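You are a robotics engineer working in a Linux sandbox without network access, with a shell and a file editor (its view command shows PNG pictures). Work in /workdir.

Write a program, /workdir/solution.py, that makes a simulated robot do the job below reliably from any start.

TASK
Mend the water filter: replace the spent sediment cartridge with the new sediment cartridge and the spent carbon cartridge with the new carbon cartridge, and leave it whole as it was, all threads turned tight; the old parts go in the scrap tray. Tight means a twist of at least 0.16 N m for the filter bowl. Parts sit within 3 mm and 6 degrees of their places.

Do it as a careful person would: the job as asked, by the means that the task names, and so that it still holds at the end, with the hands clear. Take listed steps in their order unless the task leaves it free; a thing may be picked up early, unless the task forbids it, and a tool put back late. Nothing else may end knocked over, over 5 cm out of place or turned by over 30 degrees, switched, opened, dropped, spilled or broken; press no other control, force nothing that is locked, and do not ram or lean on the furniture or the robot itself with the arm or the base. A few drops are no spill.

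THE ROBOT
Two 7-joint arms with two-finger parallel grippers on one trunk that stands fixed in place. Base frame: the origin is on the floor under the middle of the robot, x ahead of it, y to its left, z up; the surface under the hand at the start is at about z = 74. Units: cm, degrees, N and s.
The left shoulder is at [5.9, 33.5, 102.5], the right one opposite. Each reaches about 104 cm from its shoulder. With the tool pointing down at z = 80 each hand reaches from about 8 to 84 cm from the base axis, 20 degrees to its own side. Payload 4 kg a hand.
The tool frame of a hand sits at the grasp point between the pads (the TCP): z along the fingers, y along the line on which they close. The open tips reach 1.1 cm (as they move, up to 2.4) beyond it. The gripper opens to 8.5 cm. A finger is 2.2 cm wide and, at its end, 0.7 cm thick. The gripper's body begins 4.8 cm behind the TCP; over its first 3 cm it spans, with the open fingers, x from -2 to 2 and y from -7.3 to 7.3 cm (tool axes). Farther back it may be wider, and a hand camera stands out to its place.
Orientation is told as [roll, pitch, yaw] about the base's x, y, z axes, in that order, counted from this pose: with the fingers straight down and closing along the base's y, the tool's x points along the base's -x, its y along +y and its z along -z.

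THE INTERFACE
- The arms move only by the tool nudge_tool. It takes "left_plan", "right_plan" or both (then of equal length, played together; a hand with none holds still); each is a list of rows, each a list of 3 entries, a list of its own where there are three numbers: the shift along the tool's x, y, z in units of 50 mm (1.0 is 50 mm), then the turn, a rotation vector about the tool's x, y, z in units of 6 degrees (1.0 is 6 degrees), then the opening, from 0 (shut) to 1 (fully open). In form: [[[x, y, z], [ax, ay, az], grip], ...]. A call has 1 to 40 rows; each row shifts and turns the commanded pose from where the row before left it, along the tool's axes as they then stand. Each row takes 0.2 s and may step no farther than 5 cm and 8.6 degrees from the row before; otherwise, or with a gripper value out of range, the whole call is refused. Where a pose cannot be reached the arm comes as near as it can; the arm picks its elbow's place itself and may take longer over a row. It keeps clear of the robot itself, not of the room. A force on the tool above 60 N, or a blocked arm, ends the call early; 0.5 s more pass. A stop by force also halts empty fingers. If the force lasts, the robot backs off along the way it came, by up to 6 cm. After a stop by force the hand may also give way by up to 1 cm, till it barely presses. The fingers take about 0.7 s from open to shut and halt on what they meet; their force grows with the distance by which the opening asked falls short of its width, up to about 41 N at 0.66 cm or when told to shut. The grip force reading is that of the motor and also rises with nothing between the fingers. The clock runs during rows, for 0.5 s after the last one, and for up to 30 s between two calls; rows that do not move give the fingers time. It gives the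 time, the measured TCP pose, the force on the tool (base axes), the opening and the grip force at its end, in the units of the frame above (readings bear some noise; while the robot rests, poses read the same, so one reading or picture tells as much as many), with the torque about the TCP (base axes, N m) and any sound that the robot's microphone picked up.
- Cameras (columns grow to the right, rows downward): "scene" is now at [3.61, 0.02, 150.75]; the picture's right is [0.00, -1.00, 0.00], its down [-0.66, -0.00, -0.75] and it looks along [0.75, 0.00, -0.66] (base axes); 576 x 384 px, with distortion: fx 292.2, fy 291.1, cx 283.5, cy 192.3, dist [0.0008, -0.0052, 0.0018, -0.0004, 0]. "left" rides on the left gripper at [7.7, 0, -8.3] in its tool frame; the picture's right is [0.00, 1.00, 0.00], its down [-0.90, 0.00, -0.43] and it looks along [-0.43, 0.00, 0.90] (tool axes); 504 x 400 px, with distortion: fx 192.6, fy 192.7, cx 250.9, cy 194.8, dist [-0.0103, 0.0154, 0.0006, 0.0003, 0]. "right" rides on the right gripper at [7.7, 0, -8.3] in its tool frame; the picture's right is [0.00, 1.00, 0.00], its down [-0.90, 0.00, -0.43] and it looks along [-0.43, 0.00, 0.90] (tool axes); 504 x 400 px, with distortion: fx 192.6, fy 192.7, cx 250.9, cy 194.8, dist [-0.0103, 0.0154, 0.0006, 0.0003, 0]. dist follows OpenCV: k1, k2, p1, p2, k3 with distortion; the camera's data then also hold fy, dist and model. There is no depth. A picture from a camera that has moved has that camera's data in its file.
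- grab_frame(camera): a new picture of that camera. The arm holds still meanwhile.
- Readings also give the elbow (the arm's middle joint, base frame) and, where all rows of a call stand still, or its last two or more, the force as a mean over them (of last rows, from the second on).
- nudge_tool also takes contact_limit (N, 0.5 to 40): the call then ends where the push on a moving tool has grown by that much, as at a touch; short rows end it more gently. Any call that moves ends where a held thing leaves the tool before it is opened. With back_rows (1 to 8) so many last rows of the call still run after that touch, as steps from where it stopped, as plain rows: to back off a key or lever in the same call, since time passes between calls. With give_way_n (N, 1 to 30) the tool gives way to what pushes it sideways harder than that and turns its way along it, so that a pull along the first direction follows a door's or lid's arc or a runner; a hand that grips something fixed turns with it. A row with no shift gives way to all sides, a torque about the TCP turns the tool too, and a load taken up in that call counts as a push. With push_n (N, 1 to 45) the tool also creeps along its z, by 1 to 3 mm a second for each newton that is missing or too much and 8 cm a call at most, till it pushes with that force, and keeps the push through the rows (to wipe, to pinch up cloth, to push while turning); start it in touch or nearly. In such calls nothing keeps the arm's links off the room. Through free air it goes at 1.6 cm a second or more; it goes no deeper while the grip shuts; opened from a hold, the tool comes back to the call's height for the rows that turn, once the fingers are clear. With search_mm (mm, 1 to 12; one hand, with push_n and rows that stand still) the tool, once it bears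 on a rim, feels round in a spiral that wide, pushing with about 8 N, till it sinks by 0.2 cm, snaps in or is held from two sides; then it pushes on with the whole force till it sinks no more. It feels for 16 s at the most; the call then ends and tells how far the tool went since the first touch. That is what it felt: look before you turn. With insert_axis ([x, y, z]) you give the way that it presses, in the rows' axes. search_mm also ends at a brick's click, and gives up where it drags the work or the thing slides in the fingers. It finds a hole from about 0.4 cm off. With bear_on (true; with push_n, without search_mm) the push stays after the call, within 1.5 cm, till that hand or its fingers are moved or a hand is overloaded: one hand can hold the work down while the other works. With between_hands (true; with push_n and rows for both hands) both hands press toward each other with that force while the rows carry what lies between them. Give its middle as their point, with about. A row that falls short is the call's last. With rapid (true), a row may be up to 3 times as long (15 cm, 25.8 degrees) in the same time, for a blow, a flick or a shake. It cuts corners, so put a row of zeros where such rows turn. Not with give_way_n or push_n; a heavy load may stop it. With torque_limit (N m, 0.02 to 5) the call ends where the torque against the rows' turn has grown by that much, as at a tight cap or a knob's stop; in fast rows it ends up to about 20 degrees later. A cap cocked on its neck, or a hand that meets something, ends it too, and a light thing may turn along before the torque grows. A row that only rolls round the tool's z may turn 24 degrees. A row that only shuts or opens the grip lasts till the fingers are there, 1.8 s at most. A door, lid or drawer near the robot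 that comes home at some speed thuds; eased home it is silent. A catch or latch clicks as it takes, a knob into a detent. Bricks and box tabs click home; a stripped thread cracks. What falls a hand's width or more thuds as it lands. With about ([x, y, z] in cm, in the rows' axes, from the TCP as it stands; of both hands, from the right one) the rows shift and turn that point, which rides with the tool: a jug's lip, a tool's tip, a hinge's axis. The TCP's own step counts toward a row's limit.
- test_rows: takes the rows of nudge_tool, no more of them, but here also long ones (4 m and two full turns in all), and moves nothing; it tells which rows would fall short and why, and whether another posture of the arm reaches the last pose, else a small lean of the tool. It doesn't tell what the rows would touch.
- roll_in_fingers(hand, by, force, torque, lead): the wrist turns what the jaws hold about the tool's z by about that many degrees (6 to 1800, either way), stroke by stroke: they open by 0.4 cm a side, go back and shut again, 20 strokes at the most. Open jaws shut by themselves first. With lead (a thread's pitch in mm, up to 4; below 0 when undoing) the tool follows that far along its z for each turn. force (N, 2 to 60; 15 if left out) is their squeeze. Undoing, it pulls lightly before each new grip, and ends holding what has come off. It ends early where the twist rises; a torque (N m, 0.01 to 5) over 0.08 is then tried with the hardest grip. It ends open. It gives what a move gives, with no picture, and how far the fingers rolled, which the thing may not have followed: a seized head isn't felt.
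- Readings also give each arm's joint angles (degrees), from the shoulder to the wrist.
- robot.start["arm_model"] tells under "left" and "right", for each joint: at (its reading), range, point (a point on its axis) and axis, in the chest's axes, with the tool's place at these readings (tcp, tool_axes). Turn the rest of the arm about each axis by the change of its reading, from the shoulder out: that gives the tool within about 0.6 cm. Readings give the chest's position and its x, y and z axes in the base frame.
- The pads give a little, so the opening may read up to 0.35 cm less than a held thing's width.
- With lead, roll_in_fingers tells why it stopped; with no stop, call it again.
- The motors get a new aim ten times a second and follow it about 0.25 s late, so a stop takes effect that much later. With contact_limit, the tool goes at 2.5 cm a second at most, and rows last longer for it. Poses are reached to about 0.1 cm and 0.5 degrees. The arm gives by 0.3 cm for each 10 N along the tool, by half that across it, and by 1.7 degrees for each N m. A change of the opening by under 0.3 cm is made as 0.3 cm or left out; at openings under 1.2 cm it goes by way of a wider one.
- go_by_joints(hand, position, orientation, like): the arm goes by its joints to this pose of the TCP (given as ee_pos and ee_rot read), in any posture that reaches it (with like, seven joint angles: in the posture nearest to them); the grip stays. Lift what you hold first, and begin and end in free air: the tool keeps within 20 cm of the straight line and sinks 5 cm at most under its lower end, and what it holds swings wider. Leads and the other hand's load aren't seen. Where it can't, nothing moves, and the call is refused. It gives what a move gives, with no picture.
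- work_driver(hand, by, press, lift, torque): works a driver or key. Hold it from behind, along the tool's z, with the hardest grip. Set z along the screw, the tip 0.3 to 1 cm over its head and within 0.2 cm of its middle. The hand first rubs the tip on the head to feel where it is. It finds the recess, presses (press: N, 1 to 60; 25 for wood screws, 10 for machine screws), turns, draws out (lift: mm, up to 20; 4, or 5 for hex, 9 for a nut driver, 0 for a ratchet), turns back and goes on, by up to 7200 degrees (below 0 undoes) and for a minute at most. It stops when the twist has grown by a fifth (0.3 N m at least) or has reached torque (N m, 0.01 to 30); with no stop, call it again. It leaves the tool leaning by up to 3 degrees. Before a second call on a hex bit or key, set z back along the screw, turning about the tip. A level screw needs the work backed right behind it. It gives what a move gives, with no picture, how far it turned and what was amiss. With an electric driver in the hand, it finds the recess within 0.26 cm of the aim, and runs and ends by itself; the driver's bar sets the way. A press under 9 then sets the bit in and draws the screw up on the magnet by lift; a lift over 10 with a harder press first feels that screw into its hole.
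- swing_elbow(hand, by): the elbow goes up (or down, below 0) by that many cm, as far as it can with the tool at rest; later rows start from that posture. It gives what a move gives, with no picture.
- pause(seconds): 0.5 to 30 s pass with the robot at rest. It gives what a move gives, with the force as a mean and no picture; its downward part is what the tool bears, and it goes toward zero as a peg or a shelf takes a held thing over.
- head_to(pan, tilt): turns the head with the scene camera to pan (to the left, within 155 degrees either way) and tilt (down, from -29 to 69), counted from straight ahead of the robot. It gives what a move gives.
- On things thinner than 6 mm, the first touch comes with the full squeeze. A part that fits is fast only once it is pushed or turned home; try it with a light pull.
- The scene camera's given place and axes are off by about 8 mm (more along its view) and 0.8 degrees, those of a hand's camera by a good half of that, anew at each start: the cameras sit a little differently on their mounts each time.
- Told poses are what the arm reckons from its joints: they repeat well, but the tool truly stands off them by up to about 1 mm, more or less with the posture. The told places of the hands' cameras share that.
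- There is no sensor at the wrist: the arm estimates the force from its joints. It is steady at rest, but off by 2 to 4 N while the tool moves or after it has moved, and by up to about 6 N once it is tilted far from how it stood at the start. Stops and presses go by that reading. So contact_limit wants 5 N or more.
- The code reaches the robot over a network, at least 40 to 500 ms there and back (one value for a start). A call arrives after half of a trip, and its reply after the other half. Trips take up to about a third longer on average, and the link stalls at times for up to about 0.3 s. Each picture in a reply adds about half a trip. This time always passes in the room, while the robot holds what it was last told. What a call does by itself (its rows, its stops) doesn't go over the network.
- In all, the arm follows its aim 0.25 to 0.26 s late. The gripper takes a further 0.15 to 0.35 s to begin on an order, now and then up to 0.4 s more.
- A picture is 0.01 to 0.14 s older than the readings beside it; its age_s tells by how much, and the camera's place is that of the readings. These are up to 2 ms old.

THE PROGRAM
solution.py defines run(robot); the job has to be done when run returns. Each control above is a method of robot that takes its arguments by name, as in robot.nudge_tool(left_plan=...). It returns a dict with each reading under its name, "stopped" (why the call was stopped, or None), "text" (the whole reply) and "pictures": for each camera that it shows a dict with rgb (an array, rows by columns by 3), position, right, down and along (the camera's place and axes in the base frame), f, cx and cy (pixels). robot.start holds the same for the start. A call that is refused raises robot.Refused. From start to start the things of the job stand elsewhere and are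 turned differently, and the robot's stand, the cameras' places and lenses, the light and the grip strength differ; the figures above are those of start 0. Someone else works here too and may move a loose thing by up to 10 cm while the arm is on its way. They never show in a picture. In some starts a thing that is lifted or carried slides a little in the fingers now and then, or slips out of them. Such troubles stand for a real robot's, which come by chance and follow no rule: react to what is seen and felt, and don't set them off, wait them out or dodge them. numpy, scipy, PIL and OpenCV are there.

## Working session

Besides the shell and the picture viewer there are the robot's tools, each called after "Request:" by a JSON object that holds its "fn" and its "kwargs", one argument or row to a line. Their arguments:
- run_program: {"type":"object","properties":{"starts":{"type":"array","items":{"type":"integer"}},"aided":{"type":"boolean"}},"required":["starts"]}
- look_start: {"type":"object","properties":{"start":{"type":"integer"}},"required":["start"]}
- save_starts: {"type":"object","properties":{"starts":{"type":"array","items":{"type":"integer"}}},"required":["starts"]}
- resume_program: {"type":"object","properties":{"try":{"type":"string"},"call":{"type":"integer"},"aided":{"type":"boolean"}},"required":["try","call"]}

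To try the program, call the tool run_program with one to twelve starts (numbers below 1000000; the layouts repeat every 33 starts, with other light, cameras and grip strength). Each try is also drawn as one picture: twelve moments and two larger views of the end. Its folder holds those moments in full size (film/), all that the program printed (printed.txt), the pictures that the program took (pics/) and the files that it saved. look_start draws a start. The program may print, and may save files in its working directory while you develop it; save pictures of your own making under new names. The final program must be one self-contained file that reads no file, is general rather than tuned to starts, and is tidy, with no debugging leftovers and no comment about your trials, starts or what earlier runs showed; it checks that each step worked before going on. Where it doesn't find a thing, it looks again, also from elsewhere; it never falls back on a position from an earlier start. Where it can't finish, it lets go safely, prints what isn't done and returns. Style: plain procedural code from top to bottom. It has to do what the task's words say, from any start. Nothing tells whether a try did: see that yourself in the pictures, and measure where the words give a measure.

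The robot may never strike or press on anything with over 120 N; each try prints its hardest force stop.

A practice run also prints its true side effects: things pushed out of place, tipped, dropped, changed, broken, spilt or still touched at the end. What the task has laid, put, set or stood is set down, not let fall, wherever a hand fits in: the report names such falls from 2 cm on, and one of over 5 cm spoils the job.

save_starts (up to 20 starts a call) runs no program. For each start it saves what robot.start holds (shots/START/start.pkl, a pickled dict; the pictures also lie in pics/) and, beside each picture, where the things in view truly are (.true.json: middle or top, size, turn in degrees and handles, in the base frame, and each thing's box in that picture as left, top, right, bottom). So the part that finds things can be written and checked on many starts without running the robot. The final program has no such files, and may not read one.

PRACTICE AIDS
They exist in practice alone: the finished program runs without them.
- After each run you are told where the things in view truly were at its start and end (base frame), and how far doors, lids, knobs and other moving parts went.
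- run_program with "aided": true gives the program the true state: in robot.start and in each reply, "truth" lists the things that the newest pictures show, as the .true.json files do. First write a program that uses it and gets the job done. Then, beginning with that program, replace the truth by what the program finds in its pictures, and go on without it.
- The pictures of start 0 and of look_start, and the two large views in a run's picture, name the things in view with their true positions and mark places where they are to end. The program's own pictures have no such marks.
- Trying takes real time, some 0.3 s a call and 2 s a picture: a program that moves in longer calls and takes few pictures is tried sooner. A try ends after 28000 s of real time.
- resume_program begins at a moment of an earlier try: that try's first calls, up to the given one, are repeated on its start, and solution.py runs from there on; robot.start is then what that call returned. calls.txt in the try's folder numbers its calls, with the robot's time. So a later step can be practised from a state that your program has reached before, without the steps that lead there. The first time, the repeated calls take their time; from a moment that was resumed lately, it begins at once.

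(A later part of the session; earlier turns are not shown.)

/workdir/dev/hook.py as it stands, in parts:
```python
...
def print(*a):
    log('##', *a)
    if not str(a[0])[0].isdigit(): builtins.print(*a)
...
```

Request:
{"fn": "run_program", "kwargs": {
  "starts": [330,332,335,338,341,344,347,350,353,356,359,360]
}}

```text
start 330: the program ran to its end; ended at 1042 s after 488 calls; force stops 0; side effects: none; picture: runs/026_start330/film.png
truly, at the start (base frame, cm): filter manifold middle [62.4, 6.4, 77.1], turned -84.0 degrees; new sediment cartridge middle [84.5, -16.8, 75.5], turned -90.0 degrees; new carbon cartridge middle [63.7, -26.6, 75.5], turned -35.0 degrees; filter bowl middle [61.8, 11.8, 83.5], turned -84.0 degrees; filter bowl middle [63.0, 0.9, 83.5], turned -84.0 degrees; spent sediment cartridge middle [61.8, 11.8, 82.9], turned -84.0 degrees; spent carbon cartridge middle [63.0, 0.9, 82.9], turned -84.0 degrees; scrap top [77.0, 36.6, 74.4], turned -90.0 degrees; cartridge board middle [73.3, -14.9, 74.7], turned -86.0 degrees; scrap tray middle [77.0, 36.6, 75.7], turned -90.0 degrees
truly, at the end (base frame, cm): 
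19 s: find the filter
67 s: look at the tray
82 s: look at the new sediment
99 s: look at the new carbon
110 s: unscrew the sediment bowl
235 s: put the sediment bowl down (table)
260 s: take the spent sediment cartridge
282 s: put the spent sediment down (tray)
310 s: take the new sediment cartridge
338 s: put the new sediment down (socket)
364 s: take the sediment bowl
390 s: put the sediment bowl down (socket)
411 s: tighten the sediment bowl
    it bears a twist of 0.66 N m
534 s: unscrew the carbon bowl
656 s: put the carbon bowl down (table)
678 s: take the spent carbon cartridge
711 s: put the spent carbon down (tray)
738 s: take the new carbon cartridge
768 s: put the new carbon down (socket)
796 s: take the carbon bowl
    the carbon bowl is not where it was
822 s: look at the carbon bowl
838 s: take the carbon bowl
867 s: put the carbon bowl down (socket)
895 s: tighten the carbon bowl
    it bears a twist of 0.52 N m
1035 s: look the work over

start 332: the program ran to its end; ended at 822 s after 446 calls; force stops 0; side effects: none; picture: runs/026_start332/film.png
truly, at the start (base frame, cm): filter manifold middle [62.7, 2.5, 77.1], turned -102.0 degrees; new sediment cartridge middle [57.8, -29.1, 78.5], turned 51.0 degrees; new carbon cartridge middle [63.4, -23.2, 79.3], turned 179.0 degrees; filter bowl middle [63.8, 7.9, 83.5], turned -102.0 degrees; filter bowl middle [61.6, -2.9, 83.5], turned -102.0 degrees; spent sediment cartridge middle [63.8, 7.9, 82.9], turned -102.0 degrees; spent carbon cartridge middle [61.6, -2.9, 82.9], turned -102.0 degrees; scrap top [70.0, 33.7, 74.4], turned -83.0 degrees; cartridge board middle [66.4, -21.4, 74.7], turned -83.0 degrees
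truly, at the end (base frame, cm): filter manifold middle [62.8, 2.4, 77.1], turned -102.0 degrees; new sediment cartridge middle [63.9, 7.7, 82.9], turned -80.0 degrees; new carbon cartridge middle [61.7, -3.0, 82.9], turned 171.0 degrees; filter bowl middle [63.9, 7.8, 83.5], turned 36.0 degrees; filter bowl middle [61.6, -3.0, 83.5], turned 51.0 degrees; spent sediment cartridge middle [73.2, 33.3, 75.9], turned 172.0 degrees; spent carbon cartridge middle [68.0, 32.0, 75.9], turned 8.0 degrees; scrap top [70.0, 33.7, 74.4], turned -83.0 degrees; scrap tray middle [70.0, 33.7, 75.7], turned -83.0 degrees; cartridge board middle [66.4, -21.4, 74.7], turned -83.0 degrees
8 s: find the filter
49 s: look at the tray
60 s: look at the new sediment
73 s: look at the new carbon
82 s: unscrew the sediment bowl
188 s: put the sediment bowl down (table)
210 s: take the spent sediment cartridge
233 s: put the spent sediment down (tray)
259 s: take the new sediment cartridge
283 s: put the new sediment down (socket)
306 s: take the sediment bowl
331 s: put the sediment bowl down (socket)
349 s: tighten the sediment bowl
    it bears a twist of 0.70 N m
456 s: unscrew the carbon bowl
565 s: put the carbon bowl down (table)
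585 s: take the spent carbon cartridge
611 s: put the spent carbon down (tray)
635 s: take the new carbon cartridge
656 s: put the new carbon down (socket)
671 s: take the carbon bowl
694 s: put the carbon bowl down (socket)
713 s: tighten the carbon bowl
    it bears a twist of 0.71 N m
816 s: look the work over

start 335: the program ran to its end; ended at 977 s after 448 calls; force stops 0; side effects: none; picture: runs/026_start335/film.png
truly, at the start (base frame, cm): filter manifold middle [63.9, -2.0, 77.1], turned -71.0 degrees; new sediment cartridge middle [79.9, -6.7, 75.5], turned -73.0 degrees; new carbon cartridge middle [62.3, -23.7, 75.5], turned 97.0 degrees; filter bowl middle [62.1, 3.2, 83.5], turned -71.0 degrees; filter bowl middle [65.6, -7.2, 83.5], turned -71.0 degrees; spent sediment cartridge middle [62.1, 3.2, 82.9], turned -71.0 degrees; spent carbon cartridge middle [65.6, -7.2, 82.9], turned -71.0 degrees; scrap top [78.3, 30.1, 74.4], turned -106.0 degrees; cartridge board middle [73.6, -25.6, 74.7], turned -77.0 degrees
truly, at the end (base frame, cm): filter manifold middle [63.8, -2.0, 77.1], turned -71.0 degrees; new sediment cartridge middle [62.0, 3.2, 82.9], turned 63.0 degrees; new carbon cartridge middle [65.6, -7.2, 82.9], turned -98.0 degrees; filter bowl middle [62.1, 3.2, 83.5], turned 92.0 degrees; filter bowl middle [65.6, -7.2, 83.5], turned 16.0 degrees; spent sediment cartridge middle [81.4, 28.3, 75.9], turned 149.0 degrees; spent carbon cartridge middle [76.7, 30.5, 75.9], turned 163.0 degrees; scrap top [78.3, 30.1, 74.4], turned -106.0 degrees; cartridge board middle [73.6, -25.6, 74.7], turned -77.0 degrees; scrap tray middle [78.3, 30.1, 75.7], turned -106.0 degrees
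10 s: find the filter
58 s: look at the tray
72 s: look at the new sediment
88 s: look at the new carbon
99 s: unscrew the sediment bowl
219 s: put the sediment bowl down (table)
243 s: take the spent sediment cartridge
272 s: put the spent sediment down (tray)
302 s: take the new sediment cartridge
334 s: put the new sediment down (socket)
364 s: take the sediment bowl
392 s: put the sediment bowl down (socket)
410 s: tighten the sediment bowl
    it bears a twist of 0.54 N m
535 s: unscrew the carbon bowl
661 s: put the carbon bowl down (table)
685 s: take the spent carbon cartridge
718 s: put the spent carbon down (tray)
746 s: take the new carbon cartridge
771 s: put the new carbon down (socket)
800 s: take the carbon bowl
831 s: put the carbon bowl down (socket)
852 s: tighten the carbon bowl
    it bears a twist of 0.71 N m
969 s: look the work over

start 338: the program ran to its end; ended at 969 s after 465 calls; force stops 0; side effects: none; picture: runs/026_start338/film.png
truly, at the start (base frame, cm): filter manifold middle [66.7, -3.8, 77.1], turned -66.0 degrees; new sediment cartridge middle [60.8, -22.8, 75.5], turned 94.0 degrees; new carbon cartridge middle [70.1, -26.8, 79.3], turned -1.0 degrees; filter bowl middle [64.5, 1.2, 83.5], turned -66.0 degrees; filter bowl middle [68.9, -8.8, 83.5], turned -66.0 degrees; spent sediment cartridge middle [64.5, 1.2, 82.9], turned -66.0 degrees; spent carbon cartridge middle [68.9, -8.8, 82.9], turned -66.0 degrees; scrap top [76.7, 29.6, 74.4], turned -97.0 degrees; cartridge board middle [70.9, -26.7, 74.7], turned -89.0 degrees; scrap tray middle [76.7, 29.6, 75.7], turned -97.0 degrees
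truly, at the end (base frame, cm): filter manifold middle [66.6, -3.8, 77.1], turned -66.0 degrees; new sediment cartridge middle [64.4, 1.2, 82.9], turned -160.0 degrees; new carbon cartridge middle [68.8, -8.8, 82.9], turned 6.0 degrees; filter bowl middle [64.4, 1.2, 83.5], turned 83.0 degrees; filter bowl middle [68.8, -8.9, 83.5], turned 59.0 degrees; spent sediment cartridge middle [76.3, 26.0, 75.9], turned 53.0 degrees; spent carbon cartridge middle [77.5, 31.0, 75.9], turned 53.0 degrees; scrap top [76.7, 29.6, 74.4], turned -97.0 degrees; cartridge board middle [70.9, -26.7, 74.7], turned -89.0 degrees; scrap tray middle [76.7, 29.6, 75.7], turned -97.0 degrees
13 s: find the filter
59 s: look at the tray
72 s: look at the new sediment
86 s: look at the new carbon
98 s: unscrew the sediment bowl
217 s: put the sediment bowl down (table)
245 s: take the spent sediment cartridge
274 s: put the spent sediment down (tray)
299 s: take the new sediment cartridge
328 s: put the new sediment down (socket)
357 s: take the sediment bowl
384 s: put the sediment bowl down (socket)
404 s: tighten the sediment bowl
    it bears a twist of 0.40 N m
545 s: unscrew the carbon bowl
665 s: put the carbon bowl down (table)
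690 s: take the spent carbon cartridge
721 s: put the spent carbon down (tray)
744 s: take the new carbon cartridge
769 s: put the new carbon down (socket)
788 s: take the carbon bowl
814 s: put the carbon bowl down (socket)
837 s: tighten the carbon bowl
    it bears a twist of 0.77 N m
964 s: look the work over

start 341: the program ran to its end; ended at 820 s after 436 calls; force stops 0; side effects: none; picture: runs/026_start341/film.png
truly, at the start (base frame, cm): filter manifold middle [57.6, 4.0, 77.1], turned -95.0 degrees; new sediment cartridge middle [66.8, -11.4, 75.5], turned 170.0 degrees; new carbon cartridge middle [56.4, -39.2, 75.5], turned -11.0 degrees; filter bowl middle [58.1, 9.5, 83.5], turned -95.0 degrees; filter bowl middle [57.0, -1.5, 83.5], turned -95.0 degrees; spent sediment cartridge middle [58.1, 9.5, 82.9], turned -95.0 degrees; spent carbon cartridge middle [57.0, -1.5, 82.9], turned -95.0 degrees; scrap top [66.9, 31.1, 74.4], turned -84.0 degrees; cartridge board middle [61.9, -25.5, 74.7], turned -94.0 degrees; scrap tray middle [66.9, 31.1, 75.7], turned -84.0 degrees
truly, at the end (base frame, cm): 
10 s: find the filter
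50 s: look at the tray
61 s: look at the new sediment
74 s: look at the new carbon
83 s: unscrew the sediment bowl
188 s: put the sediment bowl down (table)
210 s: take the spent sediment cartridge
230 s: put the spent sediment down (tray)
255 s: take the new sediment cartridge
281 s: put the new sediment down (socket)
304 s: take the sediment bowl
332 s: put the sediment bowl down (socket)
349 s: tighten the sediment bowl
    it bears a twist of 0.68 N m
446 s: unscrew the carbon bowl
553 s: put the carbon bowl down (table)
575 s: take the spent carbon cartridge
602 s: put the spent carbon down (tray)
629 s: take the new carbon cartridge
655 s: put the new carbon down (socket)
675 s: take the carbon bowl
695 s: put the carbon bowl down (socket)
712 s: tighten the carbon bowl
    it bears a twist of 1.20 N m
814 s: look the work over

start 344: the program ran to its end; ended at 871 s after 482 calls; force stops 0; side effects: none; picture: runs/026_start344/film.png
truly, at the start (base frame, cm): filter manifold middle [59.9, -1.9, 77.1], turned -54.0 degrees; new sediment cartridge middle [68.9, -26.3, 79.3], turned -13.0 degrees; new carbon cartridge middle [63.4, -32.9, 79.3], turned 75.0 degrees; filter bowl middle [56.6, 2.5, 83.5], turned -54.0 degrees; filter bowl middle [63.2, -6.3, 83.5], turned -54.0 degrees; spent sediment cartridge middle [56.6, 2.5, 82.9], turned -54.0 degrees; spent carbon cartridge middle [63.2, -6.3, 82.9], turned -54.0 degrees; scrap top [74.3, 28.5, 74.4], turned -94.0 degrees; cartridge board middle [65.8, -26.4, 74.7], turned -88.0 degrees
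truly, at the end (base frame, cm): filter manifold middle [59.9, -1.9, 77.1], turned -54.0 degrees; new sediment cartridge middle [56.7, 2.5, 82.9], turned 39.0 degrees; new carbon cartridge middle [63.3, -6.3, 82.9], turned 68.0 degrees; filter bowl middle [56.7, 2.5, 83.5], turned 86.0 degrees; filter bowl middle [63.2, -6.4, 83.5], turned 83.0 degrees; spent sediment cartridge middle [74.2, 25.6, 75.9], turned 55.0 degrees; spent carbon cartridge middle [75.3, 31.5, 75.9], turned 40.0 degrees; scrap top [74.3, 28.5, 74.4], turned -94.0 degrees; cartridge board middle [65.8, -26.4, 74.7], turned -88.0 degrees; scrap tray middle [74.3, 28.5, 75.7], turned -94.0 degrees
9 s: find the filter
50 s: look at the tray
61 s: look at the new sediment
74 s: look at the new carbon
83 s: unscrew the sediment bowl
187 s: put the sediment bowl down (table)
208 s: take the spent sediment cartridge
234 s: put the spent sediment down (tray)
261 s: take the new sediment cartridge
292 s: put the new sediment down (socket)
313 s: take the sediment bowl
338 s: put the sediment bowl down (socket)
357 s: tighten the sediment bowl
    it bears a twist of 0.31 N m
473 s: unscrew the carbon bowl
582 s: put the carbon bowl down (table)
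605 s: take the spent carbon cartridge
631 s: put the spent carbon down (tray)
653 s: take the new carbon cartridge
676 s: put the new carbon down (socket)
694 s: take the carbon bowl
716 s: put the carbon bowl down (socket)
736 s: tighten the carbon bowl
    it bears a twist of 0.33 N m
867 s: look the work over

start 347: the program ran to its end; ended at 916 s after 453 calls; force stops 0; side effects: none; picture: runs/026_start347/film.png
truly, at the start (base frame, cm): filter manifold middle [65.4, 4.0, 77.1], turned -105.0 degrees; new sediment cartridge middle [62.2, -14.0, 75.5], turned 4.0 degrees; new carbon cartridge middle [77.4, -31.1, 75.5], turned -89.0 degrees; filter bowl middle [66.9, 9.3, 83.5], turned -105.0 degrees; filter bowl middle [64.0, -1.3, 83.5], turned -105.0 degrees; spent sediment cartridge middle [66.9, 9.3, 82.9], turned -105.0 degrees; spent carbon cartridge middle [64.0, -1.3, 82.9], turned -105.0 degrees; scrap top [74.2, 30.6, 74.4], turned -64.0 degrees; cartridge board middle [66.6, -26.6, 74.7], turned -85.0 degrees
truly, at the end (base frame, cm): filter manifold middle [65.4, 4.0, 77.1], turned -106.0 degrees; new sediment cartridge middle [66.9, 9.2, 82.9], turned 86.0 degrees; new carbon cartridge middle [64.0, -1.4, 82.9], turned 77.0 degrees; filter bowl middle [66.9, 9.3, 83.5], turned -8.0 degrees; filter bowl middle [63.9, -1.3, 83.5], turned -1.0 degrees; spent sediment cartridge middle [72.8, 33.7, 75.9], turned 146.0 degrees; spent carbon cartridge middle [75.8, 27.8, 75.9], turned 116.0 degrees; scrap top [74.2, 30.6, 74.4], turned -64.0 degrees; cartridge board middle [66.6, -26.6, 74.7], turned -85.0 degrees; scrap tray middle [74.2, 30.6, 75.7], turned -64.0 degrees
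10 s: find the filter
51 s: look at the tray
64 s: look at the new sediment
77 s: look at the new carbon
87 s: unscrew the sediment bowl
200 s: put the sediment bowl down (table)
225 s: take the spent sediment cartridge
253 s: put the spent sediment down (tray)
276 s: take the new sediment cartridge
306 s: put the new sediment down (socket)
330 s: take the sediment bowl
    the sediment bowl is not where it was
347 s: look at the sediment bowl
360 s: take the sediment bowl
381 s: put the sediment bowl down (socket)
398 s: tighten the sediment bowl
    it bears a twist of 0.69 N m
510 s: unscrew the carbon bowl
624 s: put the carbon bowl down (table)
646 s: take the spent carbon cartridge
677 s: put the spent carbon down (tray)
701 s: take the new carbon cartridge
726 s: put the new carbon down (socket)
751 s: take the carbon bowl
775 s: put the carbon bowl down (socket)
796 s: tighten the carbon bowl
    it bears a twist of 0.48 N m
911 s: look the work over

start 350: the program ran to its end; ended at 878 s after 470 calls; force stops 0; side effects: none; picture: runs/026_start350/film.png
truly, at the start (base frame, cm): filter manifold middle [54.9, 6.0, 77.1], turned -91.0 degrees; new sediment cartridge middle [61.4, -19.7, 79.3], turned -27.0 degrees; new carbon cartridge middle [54.6, -23.5, 79.3], turned 141.0 degrees; filter bowl middle [55.0, 11.5, 83.5], turned -91.0 degrees; filter bowl middle [54.8, 0.5, 83.5], turned -91.0 degrees; spent sediment cartridge middle [55.0, 11.5, 82.9], turned -91.0 degrees; spent carbon cartridge middle [54.8, 0.5, 82.9], turned -91.0 degrees; scrap top [66.7, 33.2, 74.4], turned -107.0 degrees; cartridge board middle [58.3, -20.2, 74.7], turned -95.0 degrees; scrap tray middle [66.7, 33.2, 75.7], turned -107.0 degrees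; water filter leaflet middle [82.8, -3.1, 87.3], turned -90.0 degrees
truly, at the end (base frame, cm): filter manifold middle [54.8, 6.1, 77.1], turned -91.0 degrees; new sediment cartridge middle [54.9, 11.6, 82.9], turned -87.0 degrees; new carbon cartridge middle [54.6, 0.6, 82.9], turned 161.0 degrees; filter bowl middle [54.9, 11.6, 83.5], turned 60.0 degrees; filter bowl middle [54.6, 0.6, 83.5], turned 48.0 degrees; spent sediment cartridge middle [69.1, 32.0, 75.9], turned 150.0 degrees; spent carbon cartridge middle [64.2, 35.7, 75.9], turned 163.0 degrees; scrap top [66.7, 33.2, 74.4], turned -107.0 degrees; scrap tray middle [66.7, 33.2, 75.7], turned -107.0 degrees; cartridge board middle [58.3, -20.2, 74.7], turned -95.0 degrees
9 s: find the filter
47 s: look at the tray
59 s: look at the new sediment
71 s: look at the new carbon
80 s: unscrew the sediment bowl
186 s: put the sediment bowl down (table)
205 s: take the spent sediment cartridge
229 s: put the spent sediment down (tray)
252 s: take the new sediment cartridge
279 s: put the new sediment down (socket)
315 s: take the sediment bowl
340 s: put the sediment bowl down (socket)
360 s: tighten the sediment bowl
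    it bears a twist of 0.60 N m
472 s: unscrew the carbon bowl
584 s: put the carbon bowl down (table)
609 s: take the spent carbon cartridge
633 s: put the spent carbon down (tray)
659 s: take the new carbon cartridge
686 s: put the new carbon down (socket)
705 s: take the carbon bowl
730 s: put the carbon bowl down (socket)
751 s: tighten the carbon bowl
    it bears a twist of 0.64 N m
871 s: look the work over

start 353: the program ran to its end; ended at 1016 s after 538 calls; force stops 0; side effects: none; picture: runs/026_start353/film.png
truly, at the start (base frame, cm): filter manifold middle [67.8, 15.4, 77.1], turned -41.0 degrees; new sediment cartridge middle [76.9, -10.0, 79.3], turned 93.0 degrees; new carbon cartridge middle [66.8, -28.5, 75.5], turned 169.0 degrees; filter bowl middle [63.7, 19.1, 83.5], turned -41.0 degrees; filter bowl middle [72.0, 11.8, 83.5], turned -41.0 degrees; spent sediment cartridge middle [63.7, 19.1, 82.9], turned -41.0 degrees; spent carbon cartridge middle [72.0, 11.8, 82.9], turned -41.0 degrees; scrap top [76.8, 38.1, 74.4], turned -83.0 degrees; scrap tray middle [76.8, 38.1, 75.7], turned -83.0 degrees
truly, at the end (base frame, cm): filter manifold middle [67.9, 15.5, 77.1], turned -41.0 degrees; new sediment cartridge middle [63.8, 19.1, 82.9], turned 47.0 degrees; new carbon cartridge middle [72.0, 11.9, 82.9], turned -51.0 degrees; filter bowl middle [63.7, 19.1, 83.5], turned 103.0 degrees; filter bowl middle [72.0, 11.8, 83.5], turned -115.0 degrees; spent sediment cartridge middle [76.4, 41.6, 75.9], turned 126.0 degrees; spent carbon cartridge middle [76.8, 36.1, 75.9], turned 126.0 degrees; scrap top [76.8, 38.1, 74.4], turned -83.0 degrees; scrap tray middle [76.8, 38.1, 75.7], turned -83.0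 degrees
10 s: find the filter
53 s: look at the tray
65 s: look at the new sediment
78 s: look at the new carbon
89 s: unscrew the sediment bowl
200 s: put the sediment bowl down (table)
220 s: take the spent sediment cartridge
244 s: put the spent sediment down (tray)
265 s: take the new sediment cartridge
291 s: put the new sediment down (socket)
328 s: take the sediment bowl
354 s: put the sediment bowl down (socket)
376 s: tighten the sediment bowl
    it bears a twist of 0.39 N m
499 s: unscrew the carbon bowl
667 s: put the carbon bowl down (table)
691 s: take the spent carbon cartridge
713 s: put the spent carbon down (tray)
739 s: take the new carbon cartridge
761 s: put the new carbon down (socket)
783 s: take the carbon bowl
809 s: put the carbon bowl down (socket)
825 s: tighten the carbon bowl
    it bears a twist of 0.68 N m
1012 s: look the work over

start 356: the program ran to its end; ended at 825 s after 468 calls; force stops 0; side effects: none; picture: runs/026_start356/film.png
truly, at the start (base frame, cm): filter manifold middle [59.4, -8.6, 77.1], turned -106.0 degrees; new sediment cartridge middle [56.3, -25.9, 79.3], turned -130.0 degrees; new carbon cartridge middle [68.5, -39.2, 75.5], turned 84.0 degrees; filter bowl middle [60.9, -3.3, 83.5], turned -106.0 degrees; filter bowl middle [57.9, -13.9, 83.5], turned -106.0 degrees; spent sediment cartridge middle [60.9, -3.3, 82.9], turned -106.0 degrees; spent carbon cartridge middle [57.9, -13.9, 82.9], turned -106.0 degrees; scrap top [63.0, 25.7, 74.4], turned -69.0 degrees; cartridge board middle [59.4, -31.2, 74.7], turned -97.0 degrees; scrap tray middle [63.0, 25.7, 75.7], turned -69.0 degrees
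truly, at the end (base frame, cm): filter manifold middle [59.3, -8.6, 77.1], turned -106.0 degrees; new sediment cartridge middle [60.8, -3.3, 82.9], turned -108.0 degrees; new carbon cartridge middle [57.8, -13.9, 82.9], turned -31.0 degrees; filter bowl middle [60.8, -3.3, 83.5], turned 80.0 degrees; filter bowl middle [57.9, -13.9, 83.5], turned 55.0 degrees; spent sediment cartridge middle [64.2, 23.2, 75.9], turned 111.0 degrees; spent carbon cartridge middle [61.9, 28.9, 75.9], turned 111.0 degrees; scrap top [63.0, 25.7, 74.4], turned -69.0 degrees; cartridge board middle [59.4, -31.2, 74.7], turned -97.0 degrees; scrap tray middle [63.0, 25.7, 75.7], turned -69.0 degrees
8 s: find the filter
44 s: look at the tray
54 s: look at the new sediment
65 s: look at the new carbon
74 s: unscrew the sediment bowl
174 s: put the sediment bowl down (table)
191 s: take the spent sediment cartridge
216 s: put the spent sediment down (tray)
236 s: take the new sediment cartridge
258 s: put the new sediment down (socket)
277 s: take the sediment bowl
    the sediment bowl is not where it was
294 s: look at the sediment bowl
303 s: take the sediment bowl
322 s: put the sediment bowl down (socket)
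339 s: tighten the sediment bowl
    it bears a twist of 0.82 N m
442 s: unscrew the carbon bowl
541 s: put the carbon bowl down (table)
560 s: take the spent carbon cartridge
594 s: put the spent carbon down (tray)
613 s: take the new carbon cartridge
634 s: put the new carbon down (socket)
663 s: take the carbon bowl
686 s: put the carbon bowl down (socket)
702 s: tighten the carbon bowl
    it bears a twist of 0.64 N m
818 s: look the work over

start 359: the program ran to its end; ended at 825 s after 492 calls; force stops 0; side effects: none; picture: runs/026_start359/film.png
truly, at the start (base frame, cm): filter manifold middle [49.0, 1.1, 77.1], turned -73.0 degrees; new sediment cartridge middle [53.6, -22.0, 79.3], turned 44.0 degrees; new carbon cartridge middle [66.3, -23.9, 75.5], turned 107.0 degrees; filter bowl middle [47.3, 6.4, 83.5], turned -73.0 degrees; filter bowl middle [50.6, -4.1, 83.5], turned -73.0 degrees; spent sediment cartridge middle [47.3, 6.4, 82.9], turned -73.0 degrees; spent carbon cartridge middle [50.6, -4.1, 82.9], turned -73.0 degrees; scrap top [63.9, 29.2, 74.4], turned -88.0 degrees; cartridge board middle [57.5, -26.1, 74.7], turned -83.0 degrees; scrap tray middle [63.9, 29.2, 75.7], turned -88.0 degrees; water filter leaflet middle [81.7, -5.3, 87.3], turned -83.0 degrees
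truly, at the end (base frame, cm): 
9 s: find the filter
44 s: look at the tray
54 s: look at the new sediment
64 s: look at the new carbon
71 s: unscrew the sediment bowl
173 s: put the sediment bowl down (table)
193 s: take the spent sediment cartridge
214 s: put the spent sediment down (tray)
237 s: take the new sediment cartridge
257 s: put the new sediment down (socket)
278 s: take the sediment bowl
300 s: put the sediment bowl down (socket)
317 s: tighten the sediment bowl
    it bears a twist of 0.64 N m
436 s: unscrew the carbon bowl
537 s: put the carbon bowl down (table)
560 s: take the spent carbon cartridge
582 s: put the spent carbon down (tray)
606 s: take the new carbon cartridge
628 s: put the new carbon down (socket)
648 s: take the carbon bowl
674 s: put the carbon bowl down (socket)
692 s: tighten the carbon bowl
    it bears a twist of 0.60 N m
819 s: look the work over

start 360: the program ran to its end; ended at 787 s after 450 calls; force stops 0; side effects: none; picture: runs/026_start360/film.png
truly, at the start (base frame, cm): filter manifold middle [55.1, 4.7, 77.1], turned -127.0 degrees; new sediment cartridge middle [63.6, -20.6, 79.3], turned 97.0 degrees; new carbon cartridge middle [60.2, -34.1, 75.5], turned 12.0 degrees; filter bowl middle [58.4, 9.1, 83.5], turned -127.0 degrees; filter bowl middle [51.8, 0.3, 83.5], turned -127.0 degrees; spent sediment cartridge middle [58.4, 9.1, 82.9], turned -127.0 degrees; spent carbon cartridge middle [51.8, 0.3, 82.9], turned -127.0 degrees; scrap top [67.8, 33.0, 74.4], turned -90.0 degrees; cartridge board middle [60.0, -21.2, 74.7], turned -83.0 degrees; scrap tray middle [67.8, 33.0, 75.7], turned -90.0 degrees
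truly, at the end (base frame, cm): filter manifold middle [55.1, 4.7, 77.1], turned -127.0 degrees; new sediment cartridge middle [58.4, 9.1, 82.9], turned 84.0 degrees; new carbon cartridge middle [51.8, 0.3, 82.9], turned 65.0 degrees; filter bowl middle [58.3, 9.1, 83.5], turned 21.0 degrees; filter bowl middle [51.8, 0.3, 83.5], turned 27.0 degrees; spent sediment cartridge middle [65.4, 34.5, 75.9], turned 175.0 degrees; spent carbon cartridge middle [70.3, 32.4, 75.9], turned 165.0 degrees; scrap top [67.8, 33.0, 74.4], turned -90.0 degrees; scrap tray middle [67.8, 33.0, 75.7], turned -90.0 degrees; cartridge board middle [60.0, -21.2, 74.7], turned -83.0 degrees
8 s: find the filter
46 s: look at the tray
57 s: look at the new sediment
68 s: look at the new carbon
76 s: unscrew the sediment bowl
176 s: put the sediment bowl down (table)
194 s: take the spent sediment cartridge
217 s: put the spent sediment down (tray)
236 s: take the new sediment cartridge
260 s: put the new sediment down (socket)
276 s: take the sediment bowl
298 s: put the sediment bowl down (socket)
314 s: tighten the sediment bowl
    it bears a twist of 0.98 N m
414 s: unscrew the carbon bowl
513 s: put the carbon bowl down (table)
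532 s: take the spent carbon cartridge
558 s: put the spent carbon down (tray)
583 s: take the new carbon cartridge
609 s: put the new carbon down (socket)
627 s: take the carbon bowl
647 s: put the carbon bowl down (socket)
663 s: tighten the carbon bowl
    it bears a twist of 0.90 N m
781 s: look the work over
```

```bash
cd /workdir/runs; python3 - <<'E'
import glob,cv2,numpy as np
rows=[]
for s in (330,341,359):
    fs=sorted(glob.glob(f'026_start{s}/pics/*.png'))
    hand=cv2.imread([f for f in fs if 'scene' not in f][-1]); sc=cv2.imread([f for f in fs if 'scene' in f][-1])
    sc=cv2.resize(sc[130:250,165:405],(800,400),interpolation=cv2.INTER_CUBIC)
    im=np.hstack([hand,sc]); cv2.putText(im,str(s),(4,22),0,0.8,(0,255,255),2); rows.append(im)
cv2.imwrite('/workdir/dev/m.png',cv2.resize(np.vstack(rows),None,fx=0.75,fy=0.75,interpolation=cv2.INTER_AREA))
rows=[]
for s in (330,347,356):
    fs=sorted(glob.glob(f'026_start{s}/pics/*.png')); sc=[i for i,f in enumerate(fs) if 'scene' in f]; k=sc[-2]
    sel=fs[k-4:k+1]; print(s,[f.split('/')[-1] for f in sel]); ims=[]
    for f in sel:
        im=cv2.imread(f)
        if 'scene' in f: im=im[110:270,185:387]
        im=cv2.resize(im,(315,250),interpolation=cv2.INTER_AREA); cv2.putText(im,f'{s} '+f.split('/')[-1][:-4],(4,16),0,0.5,(0,255,255),1); ims.append(im)
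    rows.append(np.hstack(ims))
cv2.imwrite('/workdir/dev/m2.png',np.vstack(rows))
E
```

```text
330 ['416_right.png', '422_right.png', '428_left.png', '431_left.png', '435_scene.png']
347 ['199_right.png', '205_right.png', '210_left.png', '212_left.png', '217_scene.png']
356 ['194_right.png', '202_right.png', '208_left.png', '211_left.png', '216_scene.png']
```

View /workdir/dev/m.png

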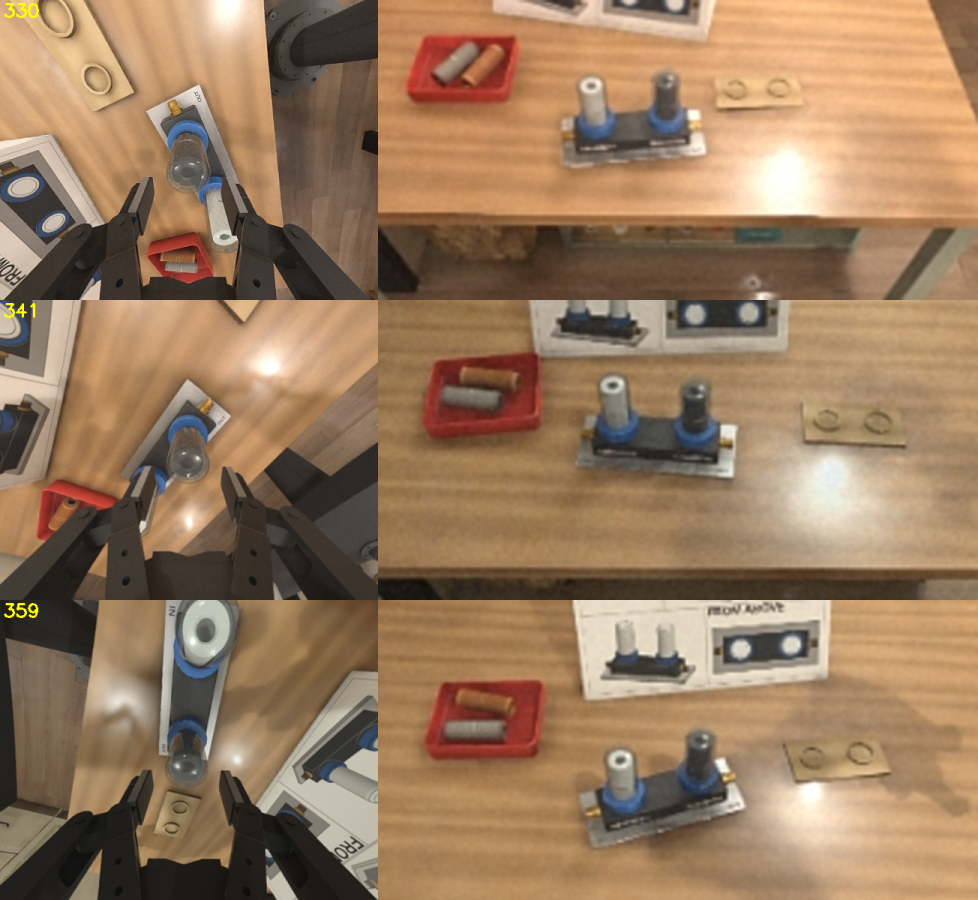

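View /workdir/dev/m2.png

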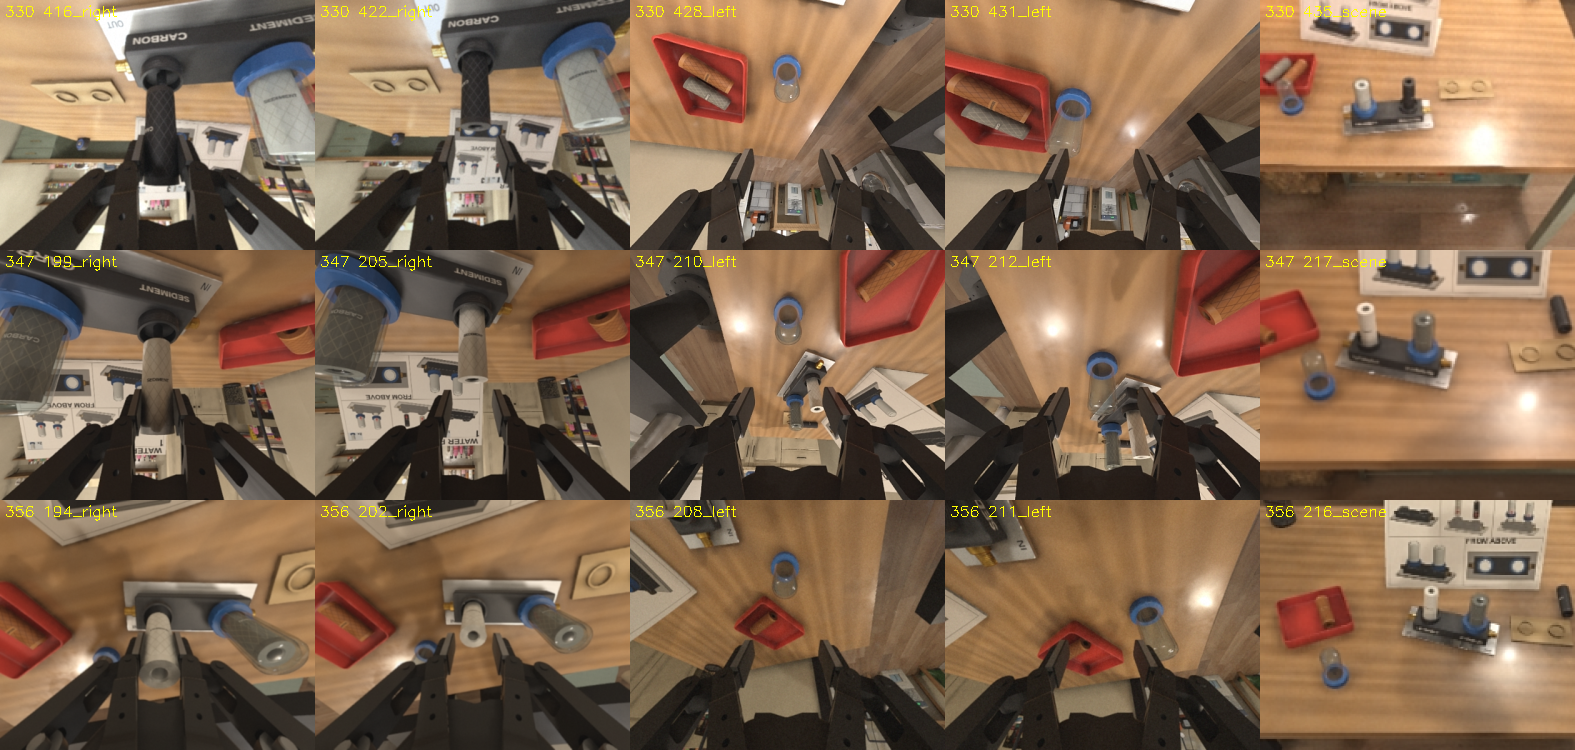

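```bash
cd /workdir; cmp solution.py runs/026_start360/solution.py && echo same-as-tested; python3 -m py_compile solution.py && echo compiles; grep -n '^import\|^from' solution.py; grep -n -i 'truth\|pickle\|open(\|debug\|trial\|start [0-9]\|inject' solution.py; grep -c 'slipped' runs/026_*/printed.txt | cut -d: -f2 | tr '\n' ' '; grep -h 'bears' runs/026_*/printed.txt | awk '{print $6}' | sort -n | sed -n '1p;$p'
```

```text
same-as-tested
compiles
8:import cv2
9:import numpy as np
10:from scipy.spatial.transform import Rotation
0 0 0 0 0 0 0 0 0 0 0 0 0.31
1.20
```

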